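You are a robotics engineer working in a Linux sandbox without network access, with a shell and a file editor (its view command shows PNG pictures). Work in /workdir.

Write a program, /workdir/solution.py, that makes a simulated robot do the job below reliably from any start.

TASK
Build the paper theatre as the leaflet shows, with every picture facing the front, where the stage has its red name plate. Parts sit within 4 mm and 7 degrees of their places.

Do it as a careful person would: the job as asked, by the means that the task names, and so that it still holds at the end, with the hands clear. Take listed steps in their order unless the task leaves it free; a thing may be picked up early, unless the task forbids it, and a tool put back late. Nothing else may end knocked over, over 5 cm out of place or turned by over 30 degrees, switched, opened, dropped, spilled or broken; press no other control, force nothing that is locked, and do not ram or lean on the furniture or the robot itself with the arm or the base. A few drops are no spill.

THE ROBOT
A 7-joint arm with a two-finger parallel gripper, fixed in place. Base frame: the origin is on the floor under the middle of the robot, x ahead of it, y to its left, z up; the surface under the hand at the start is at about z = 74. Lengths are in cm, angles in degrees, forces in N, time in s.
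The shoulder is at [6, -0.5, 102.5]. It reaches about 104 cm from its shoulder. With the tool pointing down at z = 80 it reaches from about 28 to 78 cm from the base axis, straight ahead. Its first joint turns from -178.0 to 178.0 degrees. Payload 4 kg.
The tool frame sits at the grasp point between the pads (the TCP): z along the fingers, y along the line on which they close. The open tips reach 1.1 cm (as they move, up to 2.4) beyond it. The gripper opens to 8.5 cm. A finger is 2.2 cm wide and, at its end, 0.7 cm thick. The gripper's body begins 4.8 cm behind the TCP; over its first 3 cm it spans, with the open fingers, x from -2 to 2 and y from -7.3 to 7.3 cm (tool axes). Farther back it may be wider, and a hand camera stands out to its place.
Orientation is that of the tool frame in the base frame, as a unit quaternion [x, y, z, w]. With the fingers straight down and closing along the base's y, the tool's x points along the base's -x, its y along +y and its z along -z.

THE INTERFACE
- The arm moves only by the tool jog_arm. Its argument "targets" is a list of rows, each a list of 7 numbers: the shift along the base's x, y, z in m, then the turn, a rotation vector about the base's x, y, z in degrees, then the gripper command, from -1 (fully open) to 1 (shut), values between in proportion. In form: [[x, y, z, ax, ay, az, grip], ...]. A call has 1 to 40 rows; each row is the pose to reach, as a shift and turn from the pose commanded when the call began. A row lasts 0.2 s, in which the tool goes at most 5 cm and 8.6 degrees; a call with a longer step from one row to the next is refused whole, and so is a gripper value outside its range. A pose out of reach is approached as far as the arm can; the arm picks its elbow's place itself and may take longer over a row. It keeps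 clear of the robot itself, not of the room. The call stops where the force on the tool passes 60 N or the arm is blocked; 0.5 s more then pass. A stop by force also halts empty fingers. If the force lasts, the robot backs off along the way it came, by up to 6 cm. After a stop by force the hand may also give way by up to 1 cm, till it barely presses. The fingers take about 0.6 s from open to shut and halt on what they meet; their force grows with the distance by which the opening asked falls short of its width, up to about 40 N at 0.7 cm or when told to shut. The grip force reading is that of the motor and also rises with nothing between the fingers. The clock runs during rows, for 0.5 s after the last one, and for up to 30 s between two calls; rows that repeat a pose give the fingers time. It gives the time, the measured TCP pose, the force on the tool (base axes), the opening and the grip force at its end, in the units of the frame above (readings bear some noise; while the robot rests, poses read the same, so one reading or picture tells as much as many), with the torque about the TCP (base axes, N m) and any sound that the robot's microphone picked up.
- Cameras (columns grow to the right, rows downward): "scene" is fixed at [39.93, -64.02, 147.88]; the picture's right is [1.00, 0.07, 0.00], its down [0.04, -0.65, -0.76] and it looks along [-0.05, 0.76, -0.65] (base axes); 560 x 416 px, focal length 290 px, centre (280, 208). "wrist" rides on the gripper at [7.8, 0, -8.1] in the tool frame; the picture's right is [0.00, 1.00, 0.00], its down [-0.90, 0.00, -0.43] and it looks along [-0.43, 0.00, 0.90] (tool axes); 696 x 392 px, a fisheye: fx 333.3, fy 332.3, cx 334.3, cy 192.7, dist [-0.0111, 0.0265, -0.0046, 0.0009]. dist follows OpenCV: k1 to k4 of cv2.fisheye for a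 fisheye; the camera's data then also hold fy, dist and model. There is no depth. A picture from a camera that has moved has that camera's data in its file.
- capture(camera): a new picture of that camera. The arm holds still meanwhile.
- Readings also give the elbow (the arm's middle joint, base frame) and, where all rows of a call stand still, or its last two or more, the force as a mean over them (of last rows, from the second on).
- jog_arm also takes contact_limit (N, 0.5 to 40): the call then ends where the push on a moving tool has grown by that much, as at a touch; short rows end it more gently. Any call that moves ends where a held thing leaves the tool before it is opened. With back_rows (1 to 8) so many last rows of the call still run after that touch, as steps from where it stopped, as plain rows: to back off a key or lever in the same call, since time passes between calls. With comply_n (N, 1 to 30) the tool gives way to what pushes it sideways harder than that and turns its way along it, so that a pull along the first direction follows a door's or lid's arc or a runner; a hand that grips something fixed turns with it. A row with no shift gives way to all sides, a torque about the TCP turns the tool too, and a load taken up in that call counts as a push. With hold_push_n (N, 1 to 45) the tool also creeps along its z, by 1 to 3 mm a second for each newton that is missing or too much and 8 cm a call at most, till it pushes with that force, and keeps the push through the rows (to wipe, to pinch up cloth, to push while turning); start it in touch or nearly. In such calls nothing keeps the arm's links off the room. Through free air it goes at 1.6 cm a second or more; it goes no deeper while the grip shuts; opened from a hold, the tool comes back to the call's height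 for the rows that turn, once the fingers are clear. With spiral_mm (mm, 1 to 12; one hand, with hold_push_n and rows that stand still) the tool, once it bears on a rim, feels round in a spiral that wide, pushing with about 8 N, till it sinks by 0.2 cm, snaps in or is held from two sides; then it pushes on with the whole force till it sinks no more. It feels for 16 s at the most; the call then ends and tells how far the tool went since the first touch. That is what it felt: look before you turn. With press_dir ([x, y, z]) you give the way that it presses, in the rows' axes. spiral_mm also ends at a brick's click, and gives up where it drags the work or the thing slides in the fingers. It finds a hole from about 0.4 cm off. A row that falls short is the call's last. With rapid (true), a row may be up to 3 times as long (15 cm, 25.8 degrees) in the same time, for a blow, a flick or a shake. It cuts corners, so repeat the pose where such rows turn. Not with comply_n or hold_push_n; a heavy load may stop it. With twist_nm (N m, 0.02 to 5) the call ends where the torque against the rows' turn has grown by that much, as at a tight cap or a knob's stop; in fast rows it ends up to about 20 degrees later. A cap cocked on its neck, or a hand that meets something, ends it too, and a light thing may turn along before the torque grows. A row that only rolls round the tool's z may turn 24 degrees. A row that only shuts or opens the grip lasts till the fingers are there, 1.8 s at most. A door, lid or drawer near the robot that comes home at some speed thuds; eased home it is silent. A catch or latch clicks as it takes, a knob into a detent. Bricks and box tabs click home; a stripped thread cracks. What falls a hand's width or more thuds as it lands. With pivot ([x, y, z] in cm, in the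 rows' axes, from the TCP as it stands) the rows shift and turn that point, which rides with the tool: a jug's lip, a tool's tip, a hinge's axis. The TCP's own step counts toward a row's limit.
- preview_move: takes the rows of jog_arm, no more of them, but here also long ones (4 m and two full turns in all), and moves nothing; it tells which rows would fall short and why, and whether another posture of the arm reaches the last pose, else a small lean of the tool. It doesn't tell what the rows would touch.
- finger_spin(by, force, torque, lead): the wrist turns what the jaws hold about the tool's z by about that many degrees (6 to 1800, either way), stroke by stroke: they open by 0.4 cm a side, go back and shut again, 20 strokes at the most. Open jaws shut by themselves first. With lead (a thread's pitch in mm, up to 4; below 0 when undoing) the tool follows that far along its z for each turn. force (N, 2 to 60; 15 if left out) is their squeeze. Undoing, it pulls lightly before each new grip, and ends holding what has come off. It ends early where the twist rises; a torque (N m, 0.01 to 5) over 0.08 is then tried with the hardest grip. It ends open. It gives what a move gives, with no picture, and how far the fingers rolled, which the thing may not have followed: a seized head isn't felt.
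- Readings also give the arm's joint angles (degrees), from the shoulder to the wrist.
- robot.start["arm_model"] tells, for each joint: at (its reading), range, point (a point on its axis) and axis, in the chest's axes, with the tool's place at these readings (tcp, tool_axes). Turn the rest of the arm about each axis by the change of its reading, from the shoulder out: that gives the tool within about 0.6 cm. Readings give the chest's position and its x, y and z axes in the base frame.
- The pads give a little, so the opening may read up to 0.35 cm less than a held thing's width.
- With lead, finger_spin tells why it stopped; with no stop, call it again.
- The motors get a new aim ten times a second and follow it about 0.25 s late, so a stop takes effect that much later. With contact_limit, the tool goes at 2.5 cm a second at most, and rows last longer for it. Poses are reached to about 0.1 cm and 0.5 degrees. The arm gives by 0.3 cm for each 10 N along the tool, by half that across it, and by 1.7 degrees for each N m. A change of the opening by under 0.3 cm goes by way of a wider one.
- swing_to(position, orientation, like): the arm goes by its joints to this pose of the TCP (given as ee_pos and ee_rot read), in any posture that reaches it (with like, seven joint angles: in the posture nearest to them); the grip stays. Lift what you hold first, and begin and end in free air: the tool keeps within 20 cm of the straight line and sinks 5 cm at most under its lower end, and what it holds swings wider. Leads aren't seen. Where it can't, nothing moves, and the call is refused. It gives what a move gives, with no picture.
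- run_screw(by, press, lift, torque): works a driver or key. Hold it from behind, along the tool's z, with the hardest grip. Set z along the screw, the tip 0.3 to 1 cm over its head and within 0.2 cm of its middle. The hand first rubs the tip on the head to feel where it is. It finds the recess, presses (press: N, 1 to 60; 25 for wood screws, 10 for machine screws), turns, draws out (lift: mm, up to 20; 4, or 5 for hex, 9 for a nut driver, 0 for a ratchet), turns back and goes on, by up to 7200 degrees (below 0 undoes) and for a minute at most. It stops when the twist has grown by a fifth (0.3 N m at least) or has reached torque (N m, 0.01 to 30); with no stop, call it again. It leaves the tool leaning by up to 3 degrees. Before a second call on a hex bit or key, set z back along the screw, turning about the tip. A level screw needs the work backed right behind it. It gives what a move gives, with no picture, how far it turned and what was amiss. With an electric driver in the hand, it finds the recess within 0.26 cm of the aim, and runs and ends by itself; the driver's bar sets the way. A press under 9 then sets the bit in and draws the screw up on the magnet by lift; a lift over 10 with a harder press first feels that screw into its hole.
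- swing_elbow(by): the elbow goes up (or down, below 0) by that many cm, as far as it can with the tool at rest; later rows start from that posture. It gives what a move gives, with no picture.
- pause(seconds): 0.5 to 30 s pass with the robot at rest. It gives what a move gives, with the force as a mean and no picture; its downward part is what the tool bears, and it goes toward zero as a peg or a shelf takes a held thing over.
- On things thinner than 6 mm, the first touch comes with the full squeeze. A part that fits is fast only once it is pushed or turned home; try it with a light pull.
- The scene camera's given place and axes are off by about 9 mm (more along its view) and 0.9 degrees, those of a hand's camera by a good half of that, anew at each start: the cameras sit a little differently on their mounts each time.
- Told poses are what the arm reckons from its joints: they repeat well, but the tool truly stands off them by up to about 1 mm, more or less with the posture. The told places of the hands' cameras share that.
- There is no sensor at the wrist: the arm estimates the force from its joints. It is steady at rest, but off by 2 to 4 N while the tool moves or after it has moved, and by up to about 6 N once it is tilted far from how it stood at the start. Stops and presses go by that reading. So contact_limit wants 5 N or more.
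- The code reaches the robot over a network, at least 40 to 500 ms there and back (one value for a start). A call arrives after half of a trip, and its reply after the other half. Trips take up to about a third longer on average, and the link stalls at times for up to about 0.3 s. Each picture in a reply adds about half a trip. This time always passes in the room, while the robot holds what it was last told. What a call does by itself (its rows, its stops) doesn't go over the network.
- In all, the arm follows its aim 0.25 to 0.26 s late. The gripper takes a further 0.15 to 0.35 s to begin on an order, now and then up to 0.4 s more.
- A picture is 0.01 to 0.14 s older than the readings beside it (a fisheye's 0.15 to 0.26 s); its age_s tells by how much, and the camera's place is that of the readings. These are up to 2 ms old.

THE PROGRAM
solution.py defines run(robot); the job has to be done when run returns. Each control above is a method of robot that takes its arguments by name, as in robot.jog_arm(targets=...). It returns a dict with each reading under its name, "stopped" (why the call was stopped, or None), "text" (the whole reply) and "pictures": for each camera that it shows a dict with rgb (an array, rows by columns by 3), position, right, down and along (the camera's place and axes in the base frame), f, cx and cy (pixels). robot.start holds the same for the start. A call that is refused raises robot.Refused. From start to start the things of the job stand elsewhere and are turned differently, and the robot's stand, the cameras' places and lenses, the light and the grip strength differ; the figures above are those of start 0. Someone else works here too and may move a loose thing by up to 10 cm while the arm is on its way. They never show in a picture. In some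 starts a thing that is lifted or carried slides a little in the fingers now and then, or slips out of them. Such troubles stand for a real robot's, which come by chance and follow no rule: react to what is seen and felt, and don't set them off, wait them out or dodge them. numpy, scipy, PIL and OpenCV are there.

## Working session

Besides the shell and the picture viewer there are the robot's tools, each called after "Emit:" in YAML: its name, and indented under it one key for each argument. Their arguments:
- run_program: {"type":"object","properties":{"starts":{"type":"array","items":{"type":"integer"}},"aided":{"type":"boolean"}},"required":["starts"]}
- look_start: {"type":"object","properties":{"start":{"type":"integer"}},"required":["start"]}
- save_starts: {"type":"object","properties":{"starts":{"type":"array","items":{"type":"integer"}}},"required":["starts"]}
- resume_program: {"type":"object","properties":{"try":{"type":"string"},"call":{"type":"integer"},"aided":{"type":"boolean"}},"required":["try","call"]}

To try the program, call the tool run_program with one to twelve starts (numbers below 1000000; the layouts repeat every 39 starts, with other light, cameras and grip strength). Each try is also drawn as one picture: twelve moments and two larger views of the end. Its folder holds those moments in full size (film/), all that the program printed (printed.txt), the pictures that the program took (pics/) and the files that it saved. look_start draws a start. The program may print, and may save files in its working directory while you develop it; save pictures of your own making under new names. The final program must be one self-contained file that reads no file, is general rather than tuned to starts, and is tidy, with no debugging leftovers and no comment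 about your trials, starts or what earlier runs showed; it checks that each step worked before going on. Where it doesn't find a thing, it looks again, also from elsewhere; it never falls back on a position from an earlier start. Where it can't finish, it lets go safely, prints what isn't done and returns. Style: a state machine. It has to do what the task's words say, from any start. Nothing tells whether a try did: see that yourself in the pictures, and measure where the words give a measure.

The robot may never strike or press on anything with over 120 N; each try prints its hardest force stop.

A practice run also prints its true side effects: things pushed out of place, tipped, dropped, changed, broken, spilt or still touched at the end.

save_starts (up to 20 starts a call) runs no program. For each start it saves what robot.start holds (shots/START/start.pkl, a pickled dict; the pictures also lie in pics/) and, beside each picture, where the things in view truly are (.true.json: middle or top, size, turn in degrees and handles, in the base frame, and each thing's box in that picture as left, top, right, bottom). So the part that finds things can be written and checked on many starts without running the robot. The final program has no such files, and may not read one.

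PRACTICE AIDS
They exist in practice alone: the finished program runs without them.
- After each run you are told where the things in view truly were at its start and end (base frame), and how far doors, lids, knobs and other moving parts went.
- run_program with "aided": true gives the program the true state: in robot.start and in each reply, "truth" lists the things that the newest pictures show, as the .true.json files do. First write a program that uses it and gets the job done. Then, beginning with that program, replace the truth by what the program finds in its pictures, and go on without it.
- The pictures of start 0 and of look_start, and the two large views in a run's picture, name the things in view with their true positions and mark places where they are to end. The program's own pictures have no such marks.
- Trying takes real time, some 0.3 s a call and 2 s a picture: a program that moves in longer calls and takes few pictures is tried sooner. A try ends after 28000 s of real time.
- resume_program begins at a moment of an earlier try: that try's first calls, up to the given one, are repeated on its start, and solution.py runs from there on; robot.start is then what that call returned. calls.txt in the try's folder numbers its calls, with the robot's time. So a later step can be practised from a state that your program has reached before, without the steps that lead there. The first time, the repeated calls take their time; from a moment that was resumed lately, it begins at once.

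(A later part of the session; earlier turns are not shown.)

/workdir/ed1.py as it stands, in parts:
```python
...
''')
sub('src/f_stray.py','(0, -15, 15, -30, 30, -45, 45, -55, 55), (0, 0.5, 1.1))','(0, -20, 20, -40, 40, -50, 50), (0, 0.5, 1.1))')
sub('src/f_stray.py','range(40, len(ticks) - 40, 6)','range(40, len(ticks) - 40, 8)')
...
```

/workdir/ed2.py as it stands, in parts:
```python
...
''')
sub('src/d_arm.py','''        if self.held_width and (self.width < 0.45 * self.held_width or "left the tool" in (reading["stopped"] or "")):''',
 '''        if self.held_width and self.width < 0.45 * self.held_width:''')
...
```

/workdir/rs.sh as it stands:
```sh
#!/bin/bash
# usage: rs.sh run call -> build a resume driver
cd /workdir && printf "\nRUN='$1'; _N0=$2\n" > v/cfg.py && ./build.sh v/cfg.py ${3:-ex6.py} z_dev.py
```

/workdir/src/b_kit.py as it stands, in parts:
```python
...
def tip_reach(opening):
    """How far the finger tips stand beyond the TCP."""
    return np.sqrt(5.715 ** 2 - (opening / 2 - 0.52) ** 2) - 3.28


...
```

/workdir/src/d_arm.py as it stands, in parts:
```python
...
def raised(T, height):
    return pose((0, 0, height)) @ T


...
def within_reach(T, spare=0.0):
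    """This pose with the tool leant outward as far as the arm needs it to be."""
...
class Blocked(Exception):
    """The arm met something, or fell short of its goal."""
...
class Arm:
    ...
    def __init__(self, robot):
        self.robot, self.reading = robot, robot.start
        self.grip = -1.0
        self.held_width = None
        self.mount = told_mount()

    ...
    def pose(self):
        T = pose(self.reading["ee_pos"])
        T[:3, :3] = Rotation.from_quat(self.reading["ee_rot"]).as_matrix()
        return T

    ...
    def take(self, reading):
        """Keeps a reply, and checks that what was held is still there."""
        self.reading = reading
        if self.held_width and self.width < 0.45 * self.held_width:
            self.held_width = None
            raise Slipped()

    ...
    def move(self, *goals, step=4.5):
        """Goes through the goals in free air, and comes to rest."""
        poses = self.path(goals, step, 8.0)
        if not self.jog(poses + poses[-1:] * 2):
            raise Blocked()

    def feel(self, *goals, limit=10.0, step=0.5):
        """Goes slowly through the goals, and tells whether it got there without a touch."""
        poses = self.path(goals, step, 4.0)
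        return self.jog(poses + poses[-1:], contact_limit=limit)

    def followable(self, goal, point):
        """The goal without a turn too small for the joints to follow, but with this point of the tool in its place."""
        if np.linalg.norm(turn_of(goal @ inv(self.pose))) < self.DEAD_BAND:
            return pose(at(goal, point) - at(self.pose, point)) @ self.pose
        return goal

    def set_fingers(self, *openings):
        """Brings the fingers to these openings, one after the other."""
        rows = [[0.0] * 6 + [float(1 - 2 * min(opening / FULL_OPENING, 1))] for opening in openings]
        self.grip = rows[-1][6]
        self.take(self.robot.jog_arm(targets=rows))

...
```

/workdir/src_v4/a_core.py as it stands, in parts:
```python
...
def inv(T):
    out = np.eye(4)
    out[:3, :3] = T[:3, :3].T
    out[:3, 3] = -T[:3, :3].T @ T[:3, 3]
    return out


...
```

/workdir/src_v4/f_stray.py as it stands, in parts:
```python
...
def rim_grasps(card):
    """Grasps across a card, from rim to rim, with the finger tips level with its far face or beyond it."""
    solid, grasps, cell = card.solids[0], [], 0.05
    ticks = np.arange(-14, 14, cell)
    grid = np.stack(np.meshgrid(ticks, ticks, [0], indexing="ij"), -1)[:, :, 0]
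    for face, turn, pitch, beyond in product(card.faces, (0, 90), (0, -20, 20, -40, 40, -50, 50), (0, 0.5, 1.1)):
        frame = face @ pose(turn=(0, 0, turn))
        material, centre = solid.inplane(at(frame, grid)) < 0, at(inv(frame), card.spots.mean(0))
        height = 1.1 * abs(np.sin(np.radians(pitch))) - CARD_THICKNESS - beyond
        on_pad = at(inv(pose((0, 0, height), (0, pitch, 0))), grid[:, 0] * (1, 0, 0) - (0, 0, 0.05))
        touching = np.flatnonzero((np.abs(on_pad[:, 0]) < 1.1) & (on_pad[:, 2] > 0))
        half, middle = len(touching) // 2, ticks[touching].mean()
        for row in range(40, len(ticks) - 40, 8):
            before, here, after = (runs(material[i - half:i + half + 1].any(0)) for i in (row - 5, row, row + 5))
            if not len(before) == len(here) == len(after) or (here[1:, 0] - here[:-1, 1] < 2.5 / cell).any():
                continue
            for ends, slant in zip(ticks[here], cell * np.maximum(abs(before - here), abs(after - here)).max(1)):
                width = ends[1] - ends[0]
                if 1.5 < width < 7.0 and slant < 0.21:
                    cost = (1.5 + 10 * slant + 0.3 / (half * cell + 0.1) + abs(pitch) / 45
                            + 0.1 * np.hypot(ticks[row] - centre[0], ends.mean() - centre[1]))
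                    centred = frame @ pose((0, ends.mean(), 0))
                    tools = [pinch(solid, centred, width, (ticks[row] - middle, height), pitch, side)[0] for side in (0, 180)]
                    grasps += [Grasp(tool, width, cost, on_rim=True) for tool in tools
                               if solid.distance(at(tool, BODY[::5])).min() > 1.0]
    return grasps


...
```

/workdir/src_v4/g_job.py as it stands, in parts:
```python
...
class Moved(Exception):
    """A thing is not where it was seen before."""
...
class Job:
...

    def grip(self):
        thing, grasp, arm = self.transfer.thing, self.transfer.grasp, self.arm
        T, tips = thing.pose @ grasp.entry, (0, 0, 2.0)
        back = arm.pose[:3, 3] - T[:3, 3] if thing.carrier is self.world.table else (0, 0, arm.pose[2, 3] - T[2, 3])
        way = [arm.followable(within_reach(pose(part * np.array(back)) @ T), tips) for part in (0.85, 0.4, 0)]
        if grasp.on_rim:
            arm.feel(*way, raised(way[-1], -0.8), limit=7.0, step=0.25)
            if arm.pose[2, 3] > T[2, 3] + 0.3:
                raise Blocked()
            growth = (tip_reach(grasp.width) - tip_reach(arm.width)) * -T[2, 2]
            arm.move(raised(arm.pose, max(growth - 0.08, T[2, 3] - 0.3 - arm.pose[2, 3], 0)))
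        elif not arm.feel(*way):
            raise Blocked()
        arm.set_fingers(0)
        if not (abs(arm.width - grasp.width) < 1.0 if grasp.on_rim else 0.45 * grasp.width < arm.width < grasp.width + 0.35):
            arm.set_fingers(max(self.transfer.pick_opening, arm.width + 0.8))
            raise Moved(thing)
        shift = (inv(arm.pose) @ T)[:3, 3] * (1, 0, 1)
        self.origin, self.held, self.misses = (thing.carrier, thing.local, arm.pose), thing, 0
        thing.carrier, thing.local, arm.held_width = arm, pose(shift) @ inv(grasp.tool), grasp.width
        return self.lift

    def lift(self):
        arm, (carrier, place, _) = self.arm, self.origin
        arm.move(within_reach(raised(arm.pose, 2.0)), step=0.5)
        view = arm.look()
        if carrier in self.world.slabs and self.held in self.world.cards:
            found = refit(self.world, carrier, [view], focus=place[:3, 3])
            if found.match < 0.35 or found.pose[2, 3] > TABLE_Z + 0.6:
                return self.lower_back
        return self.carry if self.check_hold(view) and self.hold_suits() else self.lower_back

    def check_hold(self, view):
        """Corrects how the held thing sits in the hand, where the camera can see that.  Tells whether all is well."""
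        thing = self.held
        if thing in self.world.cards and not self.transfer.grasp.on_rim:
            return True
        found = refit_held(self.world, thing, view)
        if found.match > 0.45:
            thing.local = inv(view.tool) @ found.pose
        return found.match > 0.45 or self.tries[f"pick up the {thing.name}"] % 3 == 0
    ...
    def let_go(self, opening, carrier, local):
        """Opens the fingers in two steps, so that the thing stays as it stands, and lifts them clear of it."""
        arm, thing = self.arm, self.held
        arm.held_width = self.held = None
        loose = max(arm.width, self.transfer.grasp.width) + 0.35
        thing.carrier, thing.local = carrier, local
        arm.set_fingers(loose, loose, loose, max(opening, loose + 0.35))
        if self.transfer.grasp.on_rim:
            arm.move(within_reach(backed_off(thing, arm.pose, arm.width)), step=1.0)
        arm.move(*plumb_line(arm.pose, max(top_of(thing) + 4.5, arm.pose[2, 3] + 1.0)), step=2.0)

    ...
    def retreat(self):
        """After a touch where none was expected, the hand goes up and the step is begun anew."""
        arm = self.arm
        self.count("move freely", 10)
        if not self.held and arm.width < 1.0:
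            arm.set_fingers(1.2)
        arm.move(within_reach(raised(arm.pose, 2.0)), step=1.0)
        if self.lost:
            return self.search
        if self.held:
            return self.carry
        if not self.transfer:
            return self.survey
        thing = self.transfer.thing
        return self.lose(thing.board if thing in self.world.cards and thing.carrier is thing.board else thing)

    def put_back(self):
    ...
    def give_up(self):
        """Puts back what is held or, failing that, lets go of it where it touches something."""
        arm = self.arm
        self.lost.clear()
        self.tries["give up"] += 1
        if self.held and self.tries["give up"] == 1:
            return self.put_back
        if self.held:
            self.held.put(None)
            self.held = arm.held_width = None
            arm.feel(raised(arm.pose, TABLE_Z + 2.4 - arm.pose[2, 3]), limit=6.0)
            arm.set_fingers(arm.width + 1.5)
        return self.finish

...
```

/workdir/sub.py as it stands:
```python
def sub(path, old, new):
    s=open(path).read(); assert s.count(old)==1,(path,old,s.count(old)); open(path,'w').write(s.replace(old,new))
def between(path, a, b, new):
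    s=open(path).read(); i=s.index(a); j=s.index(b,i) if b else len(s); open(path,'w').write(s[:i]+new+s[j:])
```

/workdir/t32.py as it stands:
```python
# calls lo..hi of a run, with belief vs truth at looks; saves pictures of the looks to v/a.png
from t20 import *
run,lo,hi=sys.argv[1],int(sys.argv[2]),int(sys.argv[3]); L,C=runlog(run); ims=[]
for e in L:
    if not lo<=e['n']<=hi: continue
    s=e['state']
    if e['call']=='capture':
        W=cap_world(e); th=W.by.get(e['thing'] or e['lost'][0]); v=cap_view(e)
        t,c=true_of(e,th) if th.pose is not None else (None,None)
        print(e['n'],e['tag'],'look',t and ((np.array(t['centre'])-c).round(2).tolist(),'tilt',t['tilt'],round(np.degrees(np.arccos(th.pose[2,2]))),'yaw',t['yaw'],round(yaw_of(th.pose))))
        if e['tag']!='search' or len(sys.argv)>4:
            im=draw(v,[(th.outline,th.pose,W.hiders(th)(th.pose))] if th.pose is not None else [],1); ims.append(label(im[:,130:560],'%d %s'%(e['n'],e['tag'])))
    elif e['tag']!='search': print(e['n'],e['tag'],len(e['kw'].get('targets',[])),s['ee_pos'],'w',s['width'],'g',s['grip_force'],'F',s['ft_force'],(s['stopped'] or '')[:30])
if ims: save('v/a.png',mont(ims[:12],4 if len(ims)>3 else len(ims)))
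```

Emit:
resume_program:
  try: "017_start144"
  call: 65
  aided: true

```text
start 144: the program ran to its end; ended at 893 s after 450 calls; force stops 0; side effects: none; picture: runs/021_start144/film.png
truly, at the start (base frame, cm): theatre stage middle [57.5, -0.9, 75.3], turned -89.0 degrees; fountain figure middle [47.6, 32.0, 78.2], turned -90.0 degrees; armchair figure middle [47.5, 38.4, 78.0], turned -90.0 degrees; flower urn figure middle [53.6, 32.0, 78.0], turned -90.0 degrees; dancer figure middle [53.5, 38.4, 78.7], turned -90.0 degrees; footlight strip middle [59.6, 35.2, 76.7], turned -90.0 degrees; garden backdrop middle [66.8, -25.8, 81.2], turned -91.0 degrees; tree wing middle [53.5, -20.4, 81.0], turned -91.0 degrees; tree wing middle [53.3, -30.6, 81.0], turned -91.0 degrees; column wing middle [46.7, -19.7, 81.0], turned -91.0 degrees; column wing middle [46.5, -31.1, 81.0], turned -91.0 degrees; stage arch middle [60.0, -25.7, 81.2], turned -91.0 degrees; roof beam middle [46.1, 8.9, 75.1], turned -4.0 degrees; roof beam middle [52.6, 21.1, 75.9], turned -90.0 degrees; roof crest middle [66.1, 31.0, 77.2], turned -90.0 degrees; figure board middle [56.1, 31.0, 74.9], turned -90.0 degrees
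truly, at the end (base frame, cm): theatre stage middle [57.5, -0.9, 75.3], turned -89.0 degrees; fountain figure middle [61.7, -0.8, 78.7], turned -89.0 degrees; armchair figure middle [57.9, -2.0, 76.7], turned -46.0 degrees; flower urn figure middle [53.6, 32.1, 78.0], turned -90.0 degrees; dancer figure middle [53.6, 38.4, 78.7], turned -90.0 degrees; footlight strip middle [59.6, 35.2, 76.7], turned -90.0 degrees; garden backdrop middle [66.8, -25.8, 81.2], turned -91.0 degrees; tree wing middle [53.5, -20.4, 81.0], turned -91.0 degrees; tree wing middle [53.3, -30.6, 81.0], turned -91.0 degrees; column wing middle [46.7, -19.7, 81.0], turned -91.0 degrees; column wing middle [46.5, -31.1, 81.0], turned -91.0 degrees; stage arch middle [60.0, -25.7, 81.2], turned -91.0 degrees; roof beam middle [46.1, 8.9, 75.1], turned -4.0 degrees; roof beam middle [52.6, 21.1, 75.9], turned -90.0 degrees; roof crest middle [66.1, 31.0, 77.2], turned -90.0 degrees; scenery board middle [56.8, -25.6, 74.9], turned -91.0 degrees
sq0.30 pr-0.03 p0 (-0.0 4.8) W4.15 dz0.04 w-0.11 g6 HELD 0.0 90
sq0.30 pr-0.03 p0 (-0.0 4.8) W4.15 dz0.17 w-0.27 g1 lost
sq0.30 pr-0.03 p0 (-0.0 4.8) W4.15 dz0.17 w-0.27 g1 lost
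sq0.30 pr-0.03 p40 (1.0 3.2) W6.45 dz0.04 w-0.13 g5 HELD 0.0 90
50 no grasp
50 no grasp
[138   LEFT]sq0.30 pr0.12 p0 (-0.0 4.4) W4.15 dz0.21 w-0.39 g4 lost
[149   LEFT]sq0.30 pr0.12 p0 (-0.0 4.4) W4.15 dz0.02 w-0.07 g5 lost
sq0.30 pr0.12 p0 (-0.0 4.8) W4.15 dz0.20 w-0.27 g3 lost
sq0.30 pr0.12 p40 (1.1 3.2) W6.45 dz0.01 w-0.09 g7 HELD -0.1 90
sq0.30 pr0.12 p50 (1.1 3.2) W6.45 dz-0.01 w-0.05 g8 HELD 0.0 90
[200   LEFT]sq0.30 pr0.12 p50 (0.7 3.1) W6.40 dz0.03 w-0.16 g7 lost
sq0.45 pr-0.03 p0 (-0.0 3.2) W4.15 dz0.01 w-0.07 g11 HELD 0.0 89
sq0.45 pr-0.03 p0 (-0.0 3.2) W4.15 dz0.22 w-0.47 g0 lost
sq0.45 pr-0.03 p0 (-0.0 3.2) W4.15 dz0.22 w-0.47 g0 lost
sq0.45 pr-0.03 p40 (0.7 3.1) W6.40 dz0.10 w-0.16 g8 HELD -0.1 90
sq0.45 pr-0.03 p50 (0.7 3.1) W6.40 dz0.04 w-0.16 g9 HELD 0.0 90
sq0.45 pr-0.03 p50 (1.1 3.2) W6.45 dz0.03 w-0.05 g12 HELD 0.0 90
sq0.45 pr0.12 p0 (-0.0 4.8) W4.15 dz0.18 w-0.39 g1 lost
[302   LEFT]sq0.45 pr0.12 p0 (-0.0 4.0) W4.15 dz0.18 w-0.35 g3 lost
[314   LEFT]sq0.45 pr0.12 p0 (-0.0 3.2) W4.15 dz0.16 w-0.31 g4 lost
sq0.45 pr0.12 p40 (-0.0 3.2) W4.15 dz-0.01 w-0.11 g11 HELD 0.0 91
sq0.45 pr0.12 p50 (-0.0 1.3) W3.65 dz0.02 w-0.25 g6 HELD 0.0 90
sq0.45 pr0.12 p50 (-0.0 1.7) W3.65 dz0.05 w-0.21 g6 HELD 0.0 90
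sq0.60 pr-0.03 p0 (-0.0 4.8) W4.15 dz0.04 w-0.07 g18 HELD 0.0 90
[381   LEFT]sq0.60 pr-0.03 p0 (-1.6 3.1) W6.35 dz0.29 w-0.55 g2 lost
sq0.60 pr-0.03 p0 (-0.0 4.0) W4.15 dz0.05 w-0.11 g16 HELD 0.1 90
[395   LEFT]sq0.60 pr-0.03 p40 (-0.0 3.2) W4.15 dz-0.03 w-0.07 g19 HELD 0.0 90
sq0.60 pr-0.03 p50 (0.7 3.1) W6.40 dz0.10 w-0.20 g13 HELD 0.0 90
sq0.60 pr-0.03 p50 (0.7 3.1) W6.40 dz0.03 w-0.16 g15 HELD -0.1 90
[446   LEFT]sq0.60 pr0.12 p0 (-0.0 4.4) W4.15 dz0.21 w-0.43 g6 lost
sq0.60 pr0.12 p0 (-0.0 4.0) W4.15 dz0.21 w-0.63 g1 lost
[471   LEFT]sq0.60 pr0.12 p0 (-0.0 4.4) W4.15 dz0.24 w-0.71 g3 lost
sq0.60 pr0.12 p40 (-0.0 2.4) W3.95 dz0.00 w+0.01 g22 HELD 0.0 90
sq0.60 pr0.12 p50 (-0.0 2.9) W4.05 dz-0.07 w-0.01 g23 HELD -0.1 90
sq0.60 pr0.12 p50 (-0.0 2.5) W3.95 dz-0.01 w+0.01 g23 HELD 0.0 90
clock 893.0 cpu 29 calls 450
```

```bash
cd /workdir && cat > ed4.py <<'E'
from sub import *
sub('src/f_stray.py','(0, -20, 20, -40, 40, -50, 50), (0, 0.5, 1.1))','(0, -28, 28, -40, 40, -50, 50), (0, 0.5, 1.1))')
sub('src/f_stray.py','''    """Grasps across a card, from rim to rim, with the finger tips level with its far face or beyond it."""''',
'''    """Grasps across a card, from rim to rim, with the finger tips level with its far face or beyond it.
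    The pads' corners get a better bite on a thin rim than their ends do."""''')
sub('src/f_stray.py','''                    cost = (1.5 + 10 * slant + 0.3 / (half * cell + 0.1) + abs(pitch) / 45
''','''                    cost = (1.5 + 10 * slant + 0.3 / (half * cell + 0.1) + (0 if beyond else max(40 - abs(pitch), 0) / 5)
''')
sub('src/d_arm.py','        self.held_width = None\n        self.mount','        self.least_width = 0.0\n        self.mount')
sub('src/d_arm.py','''        if self.held_width and self.width < 0.45 * self.held_width:
            self.held_width = None
''','''        if self.least_width and self.width < self.least_width:
            self.least_width = 0.0
''')
between('src/g_job.py','    def grip(self):','    def lift(self):','''    def grip(self):
        thing, grasp, arm = self.transfer.thing, self.transfer.grasp, self.arm
        T, tips = thing.pose @ grasp.entry, (0, 0, 2.0)
        back = arm.pose[:3, 3] - T[:3, 3] if thing.carrier is self.world.table else (0, 0, arm.pose[2, 3] - T[2, 3])
        way = [arm.followable(within_reach(pose(part * np.array(back)) @ T), tips) for part in (0.85, 0.4, 0)]
        if grasp.on_rim:
            least, most = self.pinch_rims(way), grasp.width + 1.0
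        elif arm.feel(*way):
            arm.set_fingers(0)
            least, most = 0.45 * grasp.width, grasp.width + 0.35
        else:
            raise Blocked()
        if not least < arm.width < most:
            arm.set_fingers(max(self.transfer.pick_opening, arm.width + 0.8))
            self.distrust_grasp()
            raise Moved(thing)
        shift = (inv(arm.pose) @ T)[:3, 3] * (1, 0, 1)
        self.origin, self.held, self.misses = (thing.carrier, thing.local, arm.pose), thing, 0
        thing.carrier, thing.local, arm.least_width = arm, pose(shift) @ inv(grasp.tool), least
        return self.lift

    def pinch_rims(self, way):
        """Finds the ground by touch and shuts the fingers gently along it.  Gives the least width that shows a hold."""
        arm, width, T = self.arm, self.transfer.grasp.width, way[-1]
        arm.feel(*way, raised(T, -0.8), limit=7.0, step=0.25)
        if arm.pose[2, 3] > T[2, 3] + 0.3:
            raise Blocked()
        growth = (tip_reach(width) - tip_reach(arm.width)) * -T[2, 2]
        arm.move(raised(arm.pose, max(growth - 0.04, T[2, 3] - 0.3 - arm.pose[2, 3], 0)))
        arm.set_fingers(*[width + 0.35] * 2, *[width - 0.55] * 3)
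        return width - 0.43

    def distrust_grasp(self):
        """Has a loose card taken in another way next time."""
        thing, failed = self.transfer.thing, self.transfer.grasp
        for grasp in thing.grasps if thing.carrier is self.world.table else ():
            if np.linalg.norm((grasp.tool - failed.tool)[:3, 3]) < 0.7:
                grasp.cost += 2.5

''')
sub('src/g_job.py','''        arm.held_width = self.held = None
        loose''','''        self.held, arm.least_width = None, 0.0
        loose''')
sub('src/g_job.py','''            self.held = arm.held_width = None
''','''            self.held, arm.least_width = None, 0.0
''')
sub('src/g_job.py','''        if not self.transfer:
            return self.survey
        thing = self.transfer.thing
''','''        if not self.transfer:
            return self.survey
        thing = self.transfer.thing
        self.distrust_grasp()
''')
E
python3 ed4.py; ./rs.sh 017_start144 65
```

```text
(no output)
```

Emit:
resume_program:
  try: "017_start144"
  call: 65
  aided: true

```text
start 144: the program ran to its end; ended at 465 s after 165 calls; force stops 0; side effects: none; picture: runs/022_start144/film.png
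truly, at the start (base frame, cm): theatre stage middle [57.5, -0.9, 75.3], turned -89.0 degrees; fountain figure middle [47.6, 32.0, 78.2], turned -90.0 degrees; armchair figure middle [47.5, 38.4, 78.0], turned -90.0 degrees; flower urn figure middle [53.6, 32.0, 78.0], turned -90.0 degrees; dancer figure middle [53.5, 38.4, 78.7], turned -90.0 degrees; footlight strip middle [59.6, 35.2, 76.7], turned -90.0 degrees; garden backdrop middle [66.8, -25.8, 81.2], turned -91.0 degrees; tree wing middle [53.5, -20.4, 81.0], turned -91.0 degrees; tree wing middle [53.3, -30.6, 81.0], turned -91.0 degrees; column wing middle [46.7, -19.7, 81.0], turned -91.0 degrees; column wing middle [46.5, -31.1, 81.0], turned -91.0 degrees; stage arch middle [60.0, -25.7, 81.2], turned -91.0 degrees; roof beam middle [46.1, 8.9, 75.1], turned -4.0 degrees; roof beam middle [52.6, 21.1, 75.9], turned -90.0 degrees; roof crest middle [66.1, 31.0, 77.2], turned -90.0 degrees; figure board middle [56.1, 31.0, 74.9], turned -90.0 degrees
truly, at the end (base frame, cm): theatre stage middle [57.5, -0.9, 75.3], turned -89.0 degrees; fountain figure middle [61.7, -0.8, 78.7], turned -89.0 degrees; armchair figure middle [51.8, 29.0, 75.5], turned 38.0 degrees; flower urn figure middle [53.5, 32.0, 78.0], turned -90.0 degrees; dancer figure middle [53.5, 38.4, 78.7], turned -90.0 degrees; footlight strip middle [59.5, 35.2, 76.7], turned -90.0 degrees; garden backdrop middle [66.8, -25.8, 81.2], turned -91.0 degrees; tree wing middle [53.5, -20.4, 81.0], turned -91.0 degrees; tree wing middle [53.3, -30.6, 81.0], turned -91.0 degrees; column wing middle [46.7, -19.7, 81.0], turned -91.0 degrees; column wing middle [46.5, -31.1, 81.0], turned -91.0 degrees; stage arch middle [60.0, -25.7, 81.2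], turned -91.0 degrees; roof beam middle [46.1, 8.9, 75.1], turned -4.0 degrees; roof beam middle [52.6, 21.1, 75.9], turned -90.0 degrees; roof crest middle [66.0, 31.0, 77.2], turned -90.0 degrees; figure board middle [56.0, 31.0, 74.9], turned -90.0 degrees
{table True w6.5 c24}<100 release>search armchair>{stage True w2.7 c11}<124 grip>search armchair>{stage True w3.1 c12}<148 grip>search armchair>{figur True w4.2 c14}[173 carry armchair LEFT]<174 carry>search armchair>{figur True w3.7 c16}[199 carry armchair LEFT]<200 carry>search armchair>The theatre is built.
clock 465.1 cpu 88 calls 165
```

```bash
cd /workdir && export OMP_NUM_THREADS=1 OPENBLAS_NUM_THREADS=1 && timeout 200 python3 t32.py 022 84 200 | grep -v search
```

```text
84 approach look ([-0.07, 0.04, 0.0], 'tilt', 90, 90, 'yaw', -89.0, -90)
85 grip 16 [55.93, 0.18, 78.39] w 7.64 g 0.1 F [-0.5, 1.1, 0.7] stopped in row 16: the force o
86 grip 3 [55.95, 0.18, 78.59] w 7.64 g 0.1 F [-0.4, 0.9, -0.9] 
87 grip 5 [55.99, 0.21, 78.7] w 6.4 g 14.4 F [-1.0, 2.5, 2.1] 
88 lift 6 [55.97, 0.19, 80.65] w 6.4 g 14.7 F [-3.4, 1.5, -1.0] 
89 lift look ([-0.05, 0.0, -0.05], 'tilt', 90, 90, 'yaw', -89.0, -90)
90 carry 22 [55.15, 7.11, 93.14] w 6.4 g 14.5 F [-1.9, 1.2, -2.0] 
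91 carry look ([-0.11, 0.06, -0.08], 'tilt', 89, 89, 'yaw', 180.0, 180)
92 carry 6 [55.05, 7.07, 82.24] w 6.4 g 14.8 F [-1.9, 0.6, -0.2] 
93 align look ([-0.1, 0.1, 0.06], 'tilt', 90, 90, 'yaw', -180.0, 180)
94 align 6 [54.4, 7.25, 79.95] w 6.4 g 14.0 F [-0.3, 2.2, 0.2] 
95 align look ([-0.76, 0.22, -0.16], 'tilt', 92, 90, 'yaw', -171.0, -180)
96 set_down 7 [55.36, 7.04, 78.77] w 6.4 g 14.3 F [-0.5, 1.6, -0.3] 
97 release 4 [55.36, 7.05, 78.77] w 7.68 g 0.1 F [-0.4, 1.2, -0.3] 
98 release 5 [57.13, 7.08, 80.86] w 7.68 g 0.1 F [-1.4, 1.5, 0.6] 
99 release 3 [57.05, 7.17, 81.86] w 7.68 g 0.0 F [-1.5, 2.2, -0.4] 
114 approach 15 [54.98, 11.2, 92.85] w 8.52 g 0.1 F [-2.4, 2.3, -1.9] 
115 approach 0 [55.01, 11.18, 92.89] w 8.52 g 0.2 F [-1.9, 1.9, -1.9] 
116 approach 1 [55.02, 11.18, 92.89] w 4.64 g 0.0 F [-1.7, 2.5, -1.8] 
117 approach look ([0.0, 0.1, -0.0], 'tilt', 90, 90, 'yaw', -178.0, -178)
118 approach 6 [54.95, 12.36, 79.47] w 4.64 g 0.1 F [-1.0, 2.5, -0.6] 
119 approach look ([-0.01, 0.11, -0.0], 'tilt', 90, 90, 'yaw', -178.0, -178)
120 grip 12 [55.08, 11.26, 77.83] w 4.64 g 0.5 F [-0.6, 5.4, 3.2] 
121 grip 3 [55.1, 11.14, 78.02] w 4.64 g 0.0 F [-1.0, 4.0, -0.5] 
122 grip 5 [54.98, 11.37, 78.07] w 2.08 g 1.3 F [-3.7, 6.2, 2.5] 
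123 grip 1 [54.96, 11.36, 78.06] w 4.64 g 0.0 F [-2.0, 3.3, -0.2] 
138 approach 40 [54.96, 9.65, 93.02] w 8.52 g 0.0 F [-2.5, 3.7, -1.2] 
139 approach 3 [55.11, 9.64, 92.89] w 8.52 g 0.0 F [-3.0, 3.5, -2.2] 
140 approach 1 [55.11, 9.64, 92.89] w 5.04 g 0.0 F [-3.2, 3.3, -1.9] 
141 approach look ([0.02, 0.03, -0.0], 'tilt', 90, 90, 'yaw', 176.0, 176)
142 approach 6 [55.24, 11.17, 80.24] w 5.04 g 0.0 F [-1.6, 3.2, -0.9] 
143 approach look ([0.03, 0.04, 0.0], 'tilt', 90, 90, 'yaw', 176.0, 176)
144 grip 15 [55.13, 9.65, 78.77] w 5.04 g 0.0 F [-1.6, 4.7, 0.1] stopped in row 14: the force o
145 grip 3 [55.13, 9.65, 78.89] w 5.04 g 0.0 F [-1.4, 4.3, -0.9] 
146 grip 5 [55.16, 9.71, 79.03] w 2.52 g 1.1 F [-1.5, 4.4, 2.2] 
147 grip 1 [55.09, 9.62, 78.87] w 5.08 g 0.0 F [-1.5, 3.9, 0.5] 
162 approach 40 [54.97, 7.9, 92.97] w 8.52 g 0.1 F [-3.3, 3.1, -0.7] 
163 approach 3 [55.16, 7.98, 92.89] w 8.52 g 0.0 F [-2.4, 4.3, -0.3] 
164 approach 1 [55.16, 7.98, 92.89] w 6.12 g 0.0 F [-2.3, 4.4, -0.4] 
165 approach look ([-0.02, 0.05, -0.0], 'tilt', 90, 90, 'yaw', 176.0, 176)
166 approach 6 [55.14, 9.55, 80.11] w 6.12 g 0.0 F [-3.0, 3.0, -1.2] 
167 approach look ([-0.01, 0.07, 0.0], 'tilt', 90, 90, 'yaw', 176.0, 176)
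168 grip 15 [55.06, 7.99, 78.61] w 6.12 g 0.0 F [-1.1, 3.0, 0.4] stopped in row 14: the force o
169 grip 3 [55.08, 7.99, 78.83] w 6.12 g 0.1 F [-1.4, 2.6, -0.5] 
170 grip 5 [55.1, 8.02, 78.88] w 4.08 g 15.2 F [-0.3, 4.1, 1.9] 
171 lift 6 [55.0, 7.97, 80.77] w 4.08 g 15.1 F [-0.3, 3.0, -2.2] 
172 lift look ([0.05, 0.04, 0.0], 'tilt', 90, 90, 'yaw', 176.0, 176)
173 carry 40 [47.67, 31.68, 95.12] w 3.6 g 0.0 F [1.5, 1.6, 0.9] stopped in row 39: the held th
189 approach 39 [51.47, 24.88, 93.06] w 8.52 g 0.1 F [0.8, 0.2, -2.4] 
190 approach 1 [51.47, 24.88, 93.06] w 5.6 g 0.1 F [1.0, 0.4, -2.4] 
191 approach look ([0.01, 0.0, 0.0], 'tilt', 90, 90, 'yaw', 28.0, 28)
192 approach 7 [52.03, 23.93, 78.61] w 5.64 g 0.0 F [2.2, 0.4, -1.0] 
193 approach look ([0.01, 0.03, 0.0], 'tilt', 90, 90, 'yaw', 28.0, 28)
194 grip 14 [51.5, 24.93, 77.0] w 5.64 g 0.1 F [0.2, -1.1, 0.4] stopped in row 14: the force o
195 grip 3 [51.5, 24.95, 77.19] w 5.64 g 0.0 F [-0.2, -0.5, -1.0] 
196 grip 5 [51.55, 24.93, 77.26] w 3.44 g 11.2 F [-0.4, -0.3, 1.3] 
197 lift 6 [51.52, 24.97, 79.24] w 3.36 g 9.1 F [1.0, 0.3, -1.7] 
198 lift look ([0.08, -0.03, -0.08], 'tilt', 90, 90, 'yaw', 28.0, 28)
199 carry 22 [49.59, 29.08, 93.5] w 3.08 g 0.0 F [1.0, 2.9, -2.4] stopped in row 11: the held th
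```

View /workdir/v/a.png

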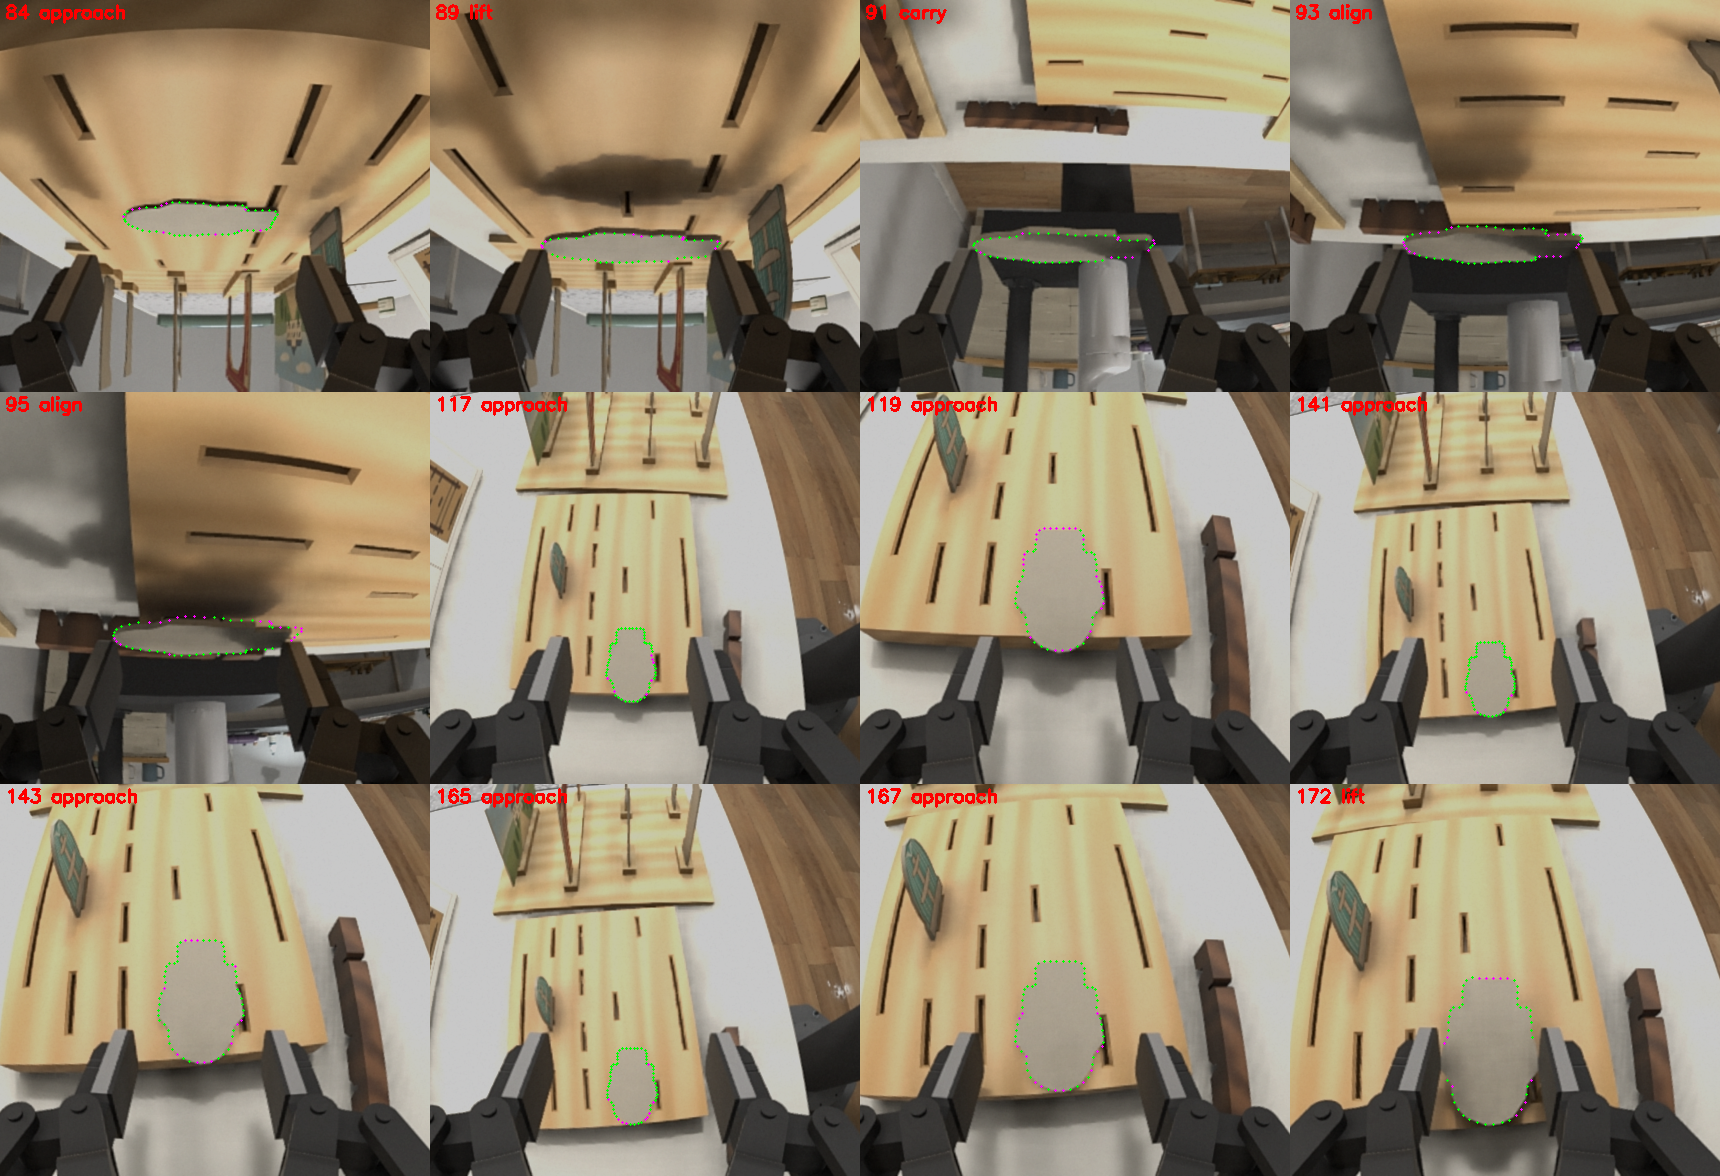

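```bash
cd /workdir && export OMP_NUM_THREADS=1 OPENBLAS_NUM_THREADS=1 && cat runs/017_start144/printed.txt | head -5; timeout 300 python3 t20.py 017_start144 016_start86 016_start98 016_start116 016_start93 013_start46 013_start42 013_start48 2>&1 | cut -c1-130
```

```text
[134 insert dancer touch][141 insert dancer touch][148 insert dancer touch]dancer Blocked tion.py", line 1717, in run
    if job.misses > 2: raise Blocked()
                       ^^^^^^^^^^^^^^^
<run_path>.Blocked

017_start144 grip 32.95
016_start86 grip 15.0
016_start98 grip 18.15
   141 survey dancer was [ 0.3  -0.03  1.05] 0 now [ 0.28 -0.06  1.03] tilt 15
016_start116 grip 36.4
   192 align footlights was [0.09 0.03 0.89] 1 now [ 0.16 -0.    0.87] tilt 3
   199 align footlights was [ 0.16 -0.    0.87] 3 now [0.11 0.04 0.86] tilt 1
   278 align footlights was [0.11 0.04 0.86] 1 now [0.28 0.06 0.75] tilt 7
   282 align footlights was [0.28 0.06 0.75] 7 now [ 0.18 -0.05  0.74] tilt 2
   285 align footlights was [ 0.18 -0.05  0.74] 2 now [ 0.14 -0.03  0.74] tilt 0
   299 align footlights was [ 0.14 -0.03  0.74] 0 now [-0.05 -0.05  0.83] tilt 8
   303 align footlights was [-0.05 -0.05  0.83] 8 now [0.08 0.01 0.73] tilt 2
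   306 align footlights was [0.08 0.01 0.73] 2 now [0.13 0.05 0.67] tilt 0
016_start93 grip 38.3
   336 align first beam was [-0.01  0.04  0.02] 0 now [-0.44  0.07  0.74] tilt 1
   353 align first beam was [-0.44  0.07  0.74] 1 now [-0.31  0.04  0.46] tilt 0
   355 align first beam was [-0.31  0.04  0.46] 0 now [-0.45  0.    0.65] tilt 1
   360 align first beam was [-0.45  0.    0.65] 1 now [-0.24  0.05  0.33] tilt 1
   362 align first beam was [-0.24  0.05  0.33] 1 now [-0.15  0.06  0.08] tilt 1
   403 lift second beam was [-3.08  0.08  0.12] 90 now [ 0.95 -0.06  0.9 ] tilt 90
   539 align second beam was [ 0.95 -0.06  0.9 ] 90 now [ 0.7  -0.04  0.8 ] tilt 90
013_start46 grip 16.3
   240 carry right column was [0.05 0.09 0.06] 0 now [-11.99  -6.    15.56] tilt 32
   242 align right column was [-11.99  -6.    15.56] 32 now [-11.8   -6.32   2.57] tilt 32
   244 align right column was [-11.8   -6.32   2.57] 32 now [-11.95  -6.33   1.93] tilt 32
   247 insert right column was [-11.95  -6.33   1.93] 32 now [-11.9   -6.34   0.12] tilt 32
   291 insert first beam was [ 0.04 -0.07  0.03] 0 now [-0.03 -0.13 -0.38] tilt 5
013_start42 grip 17.1
013_start48 grip 36.849999999999994
   245 align right column was [0.14 0.05 0.01] 0 now [-0.    0.1   0.18] tilt 0
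   247 align right column was [-0.    0.1   0.18] 0 now [ 0.06 -0.03 -0.01] tilt 0
```

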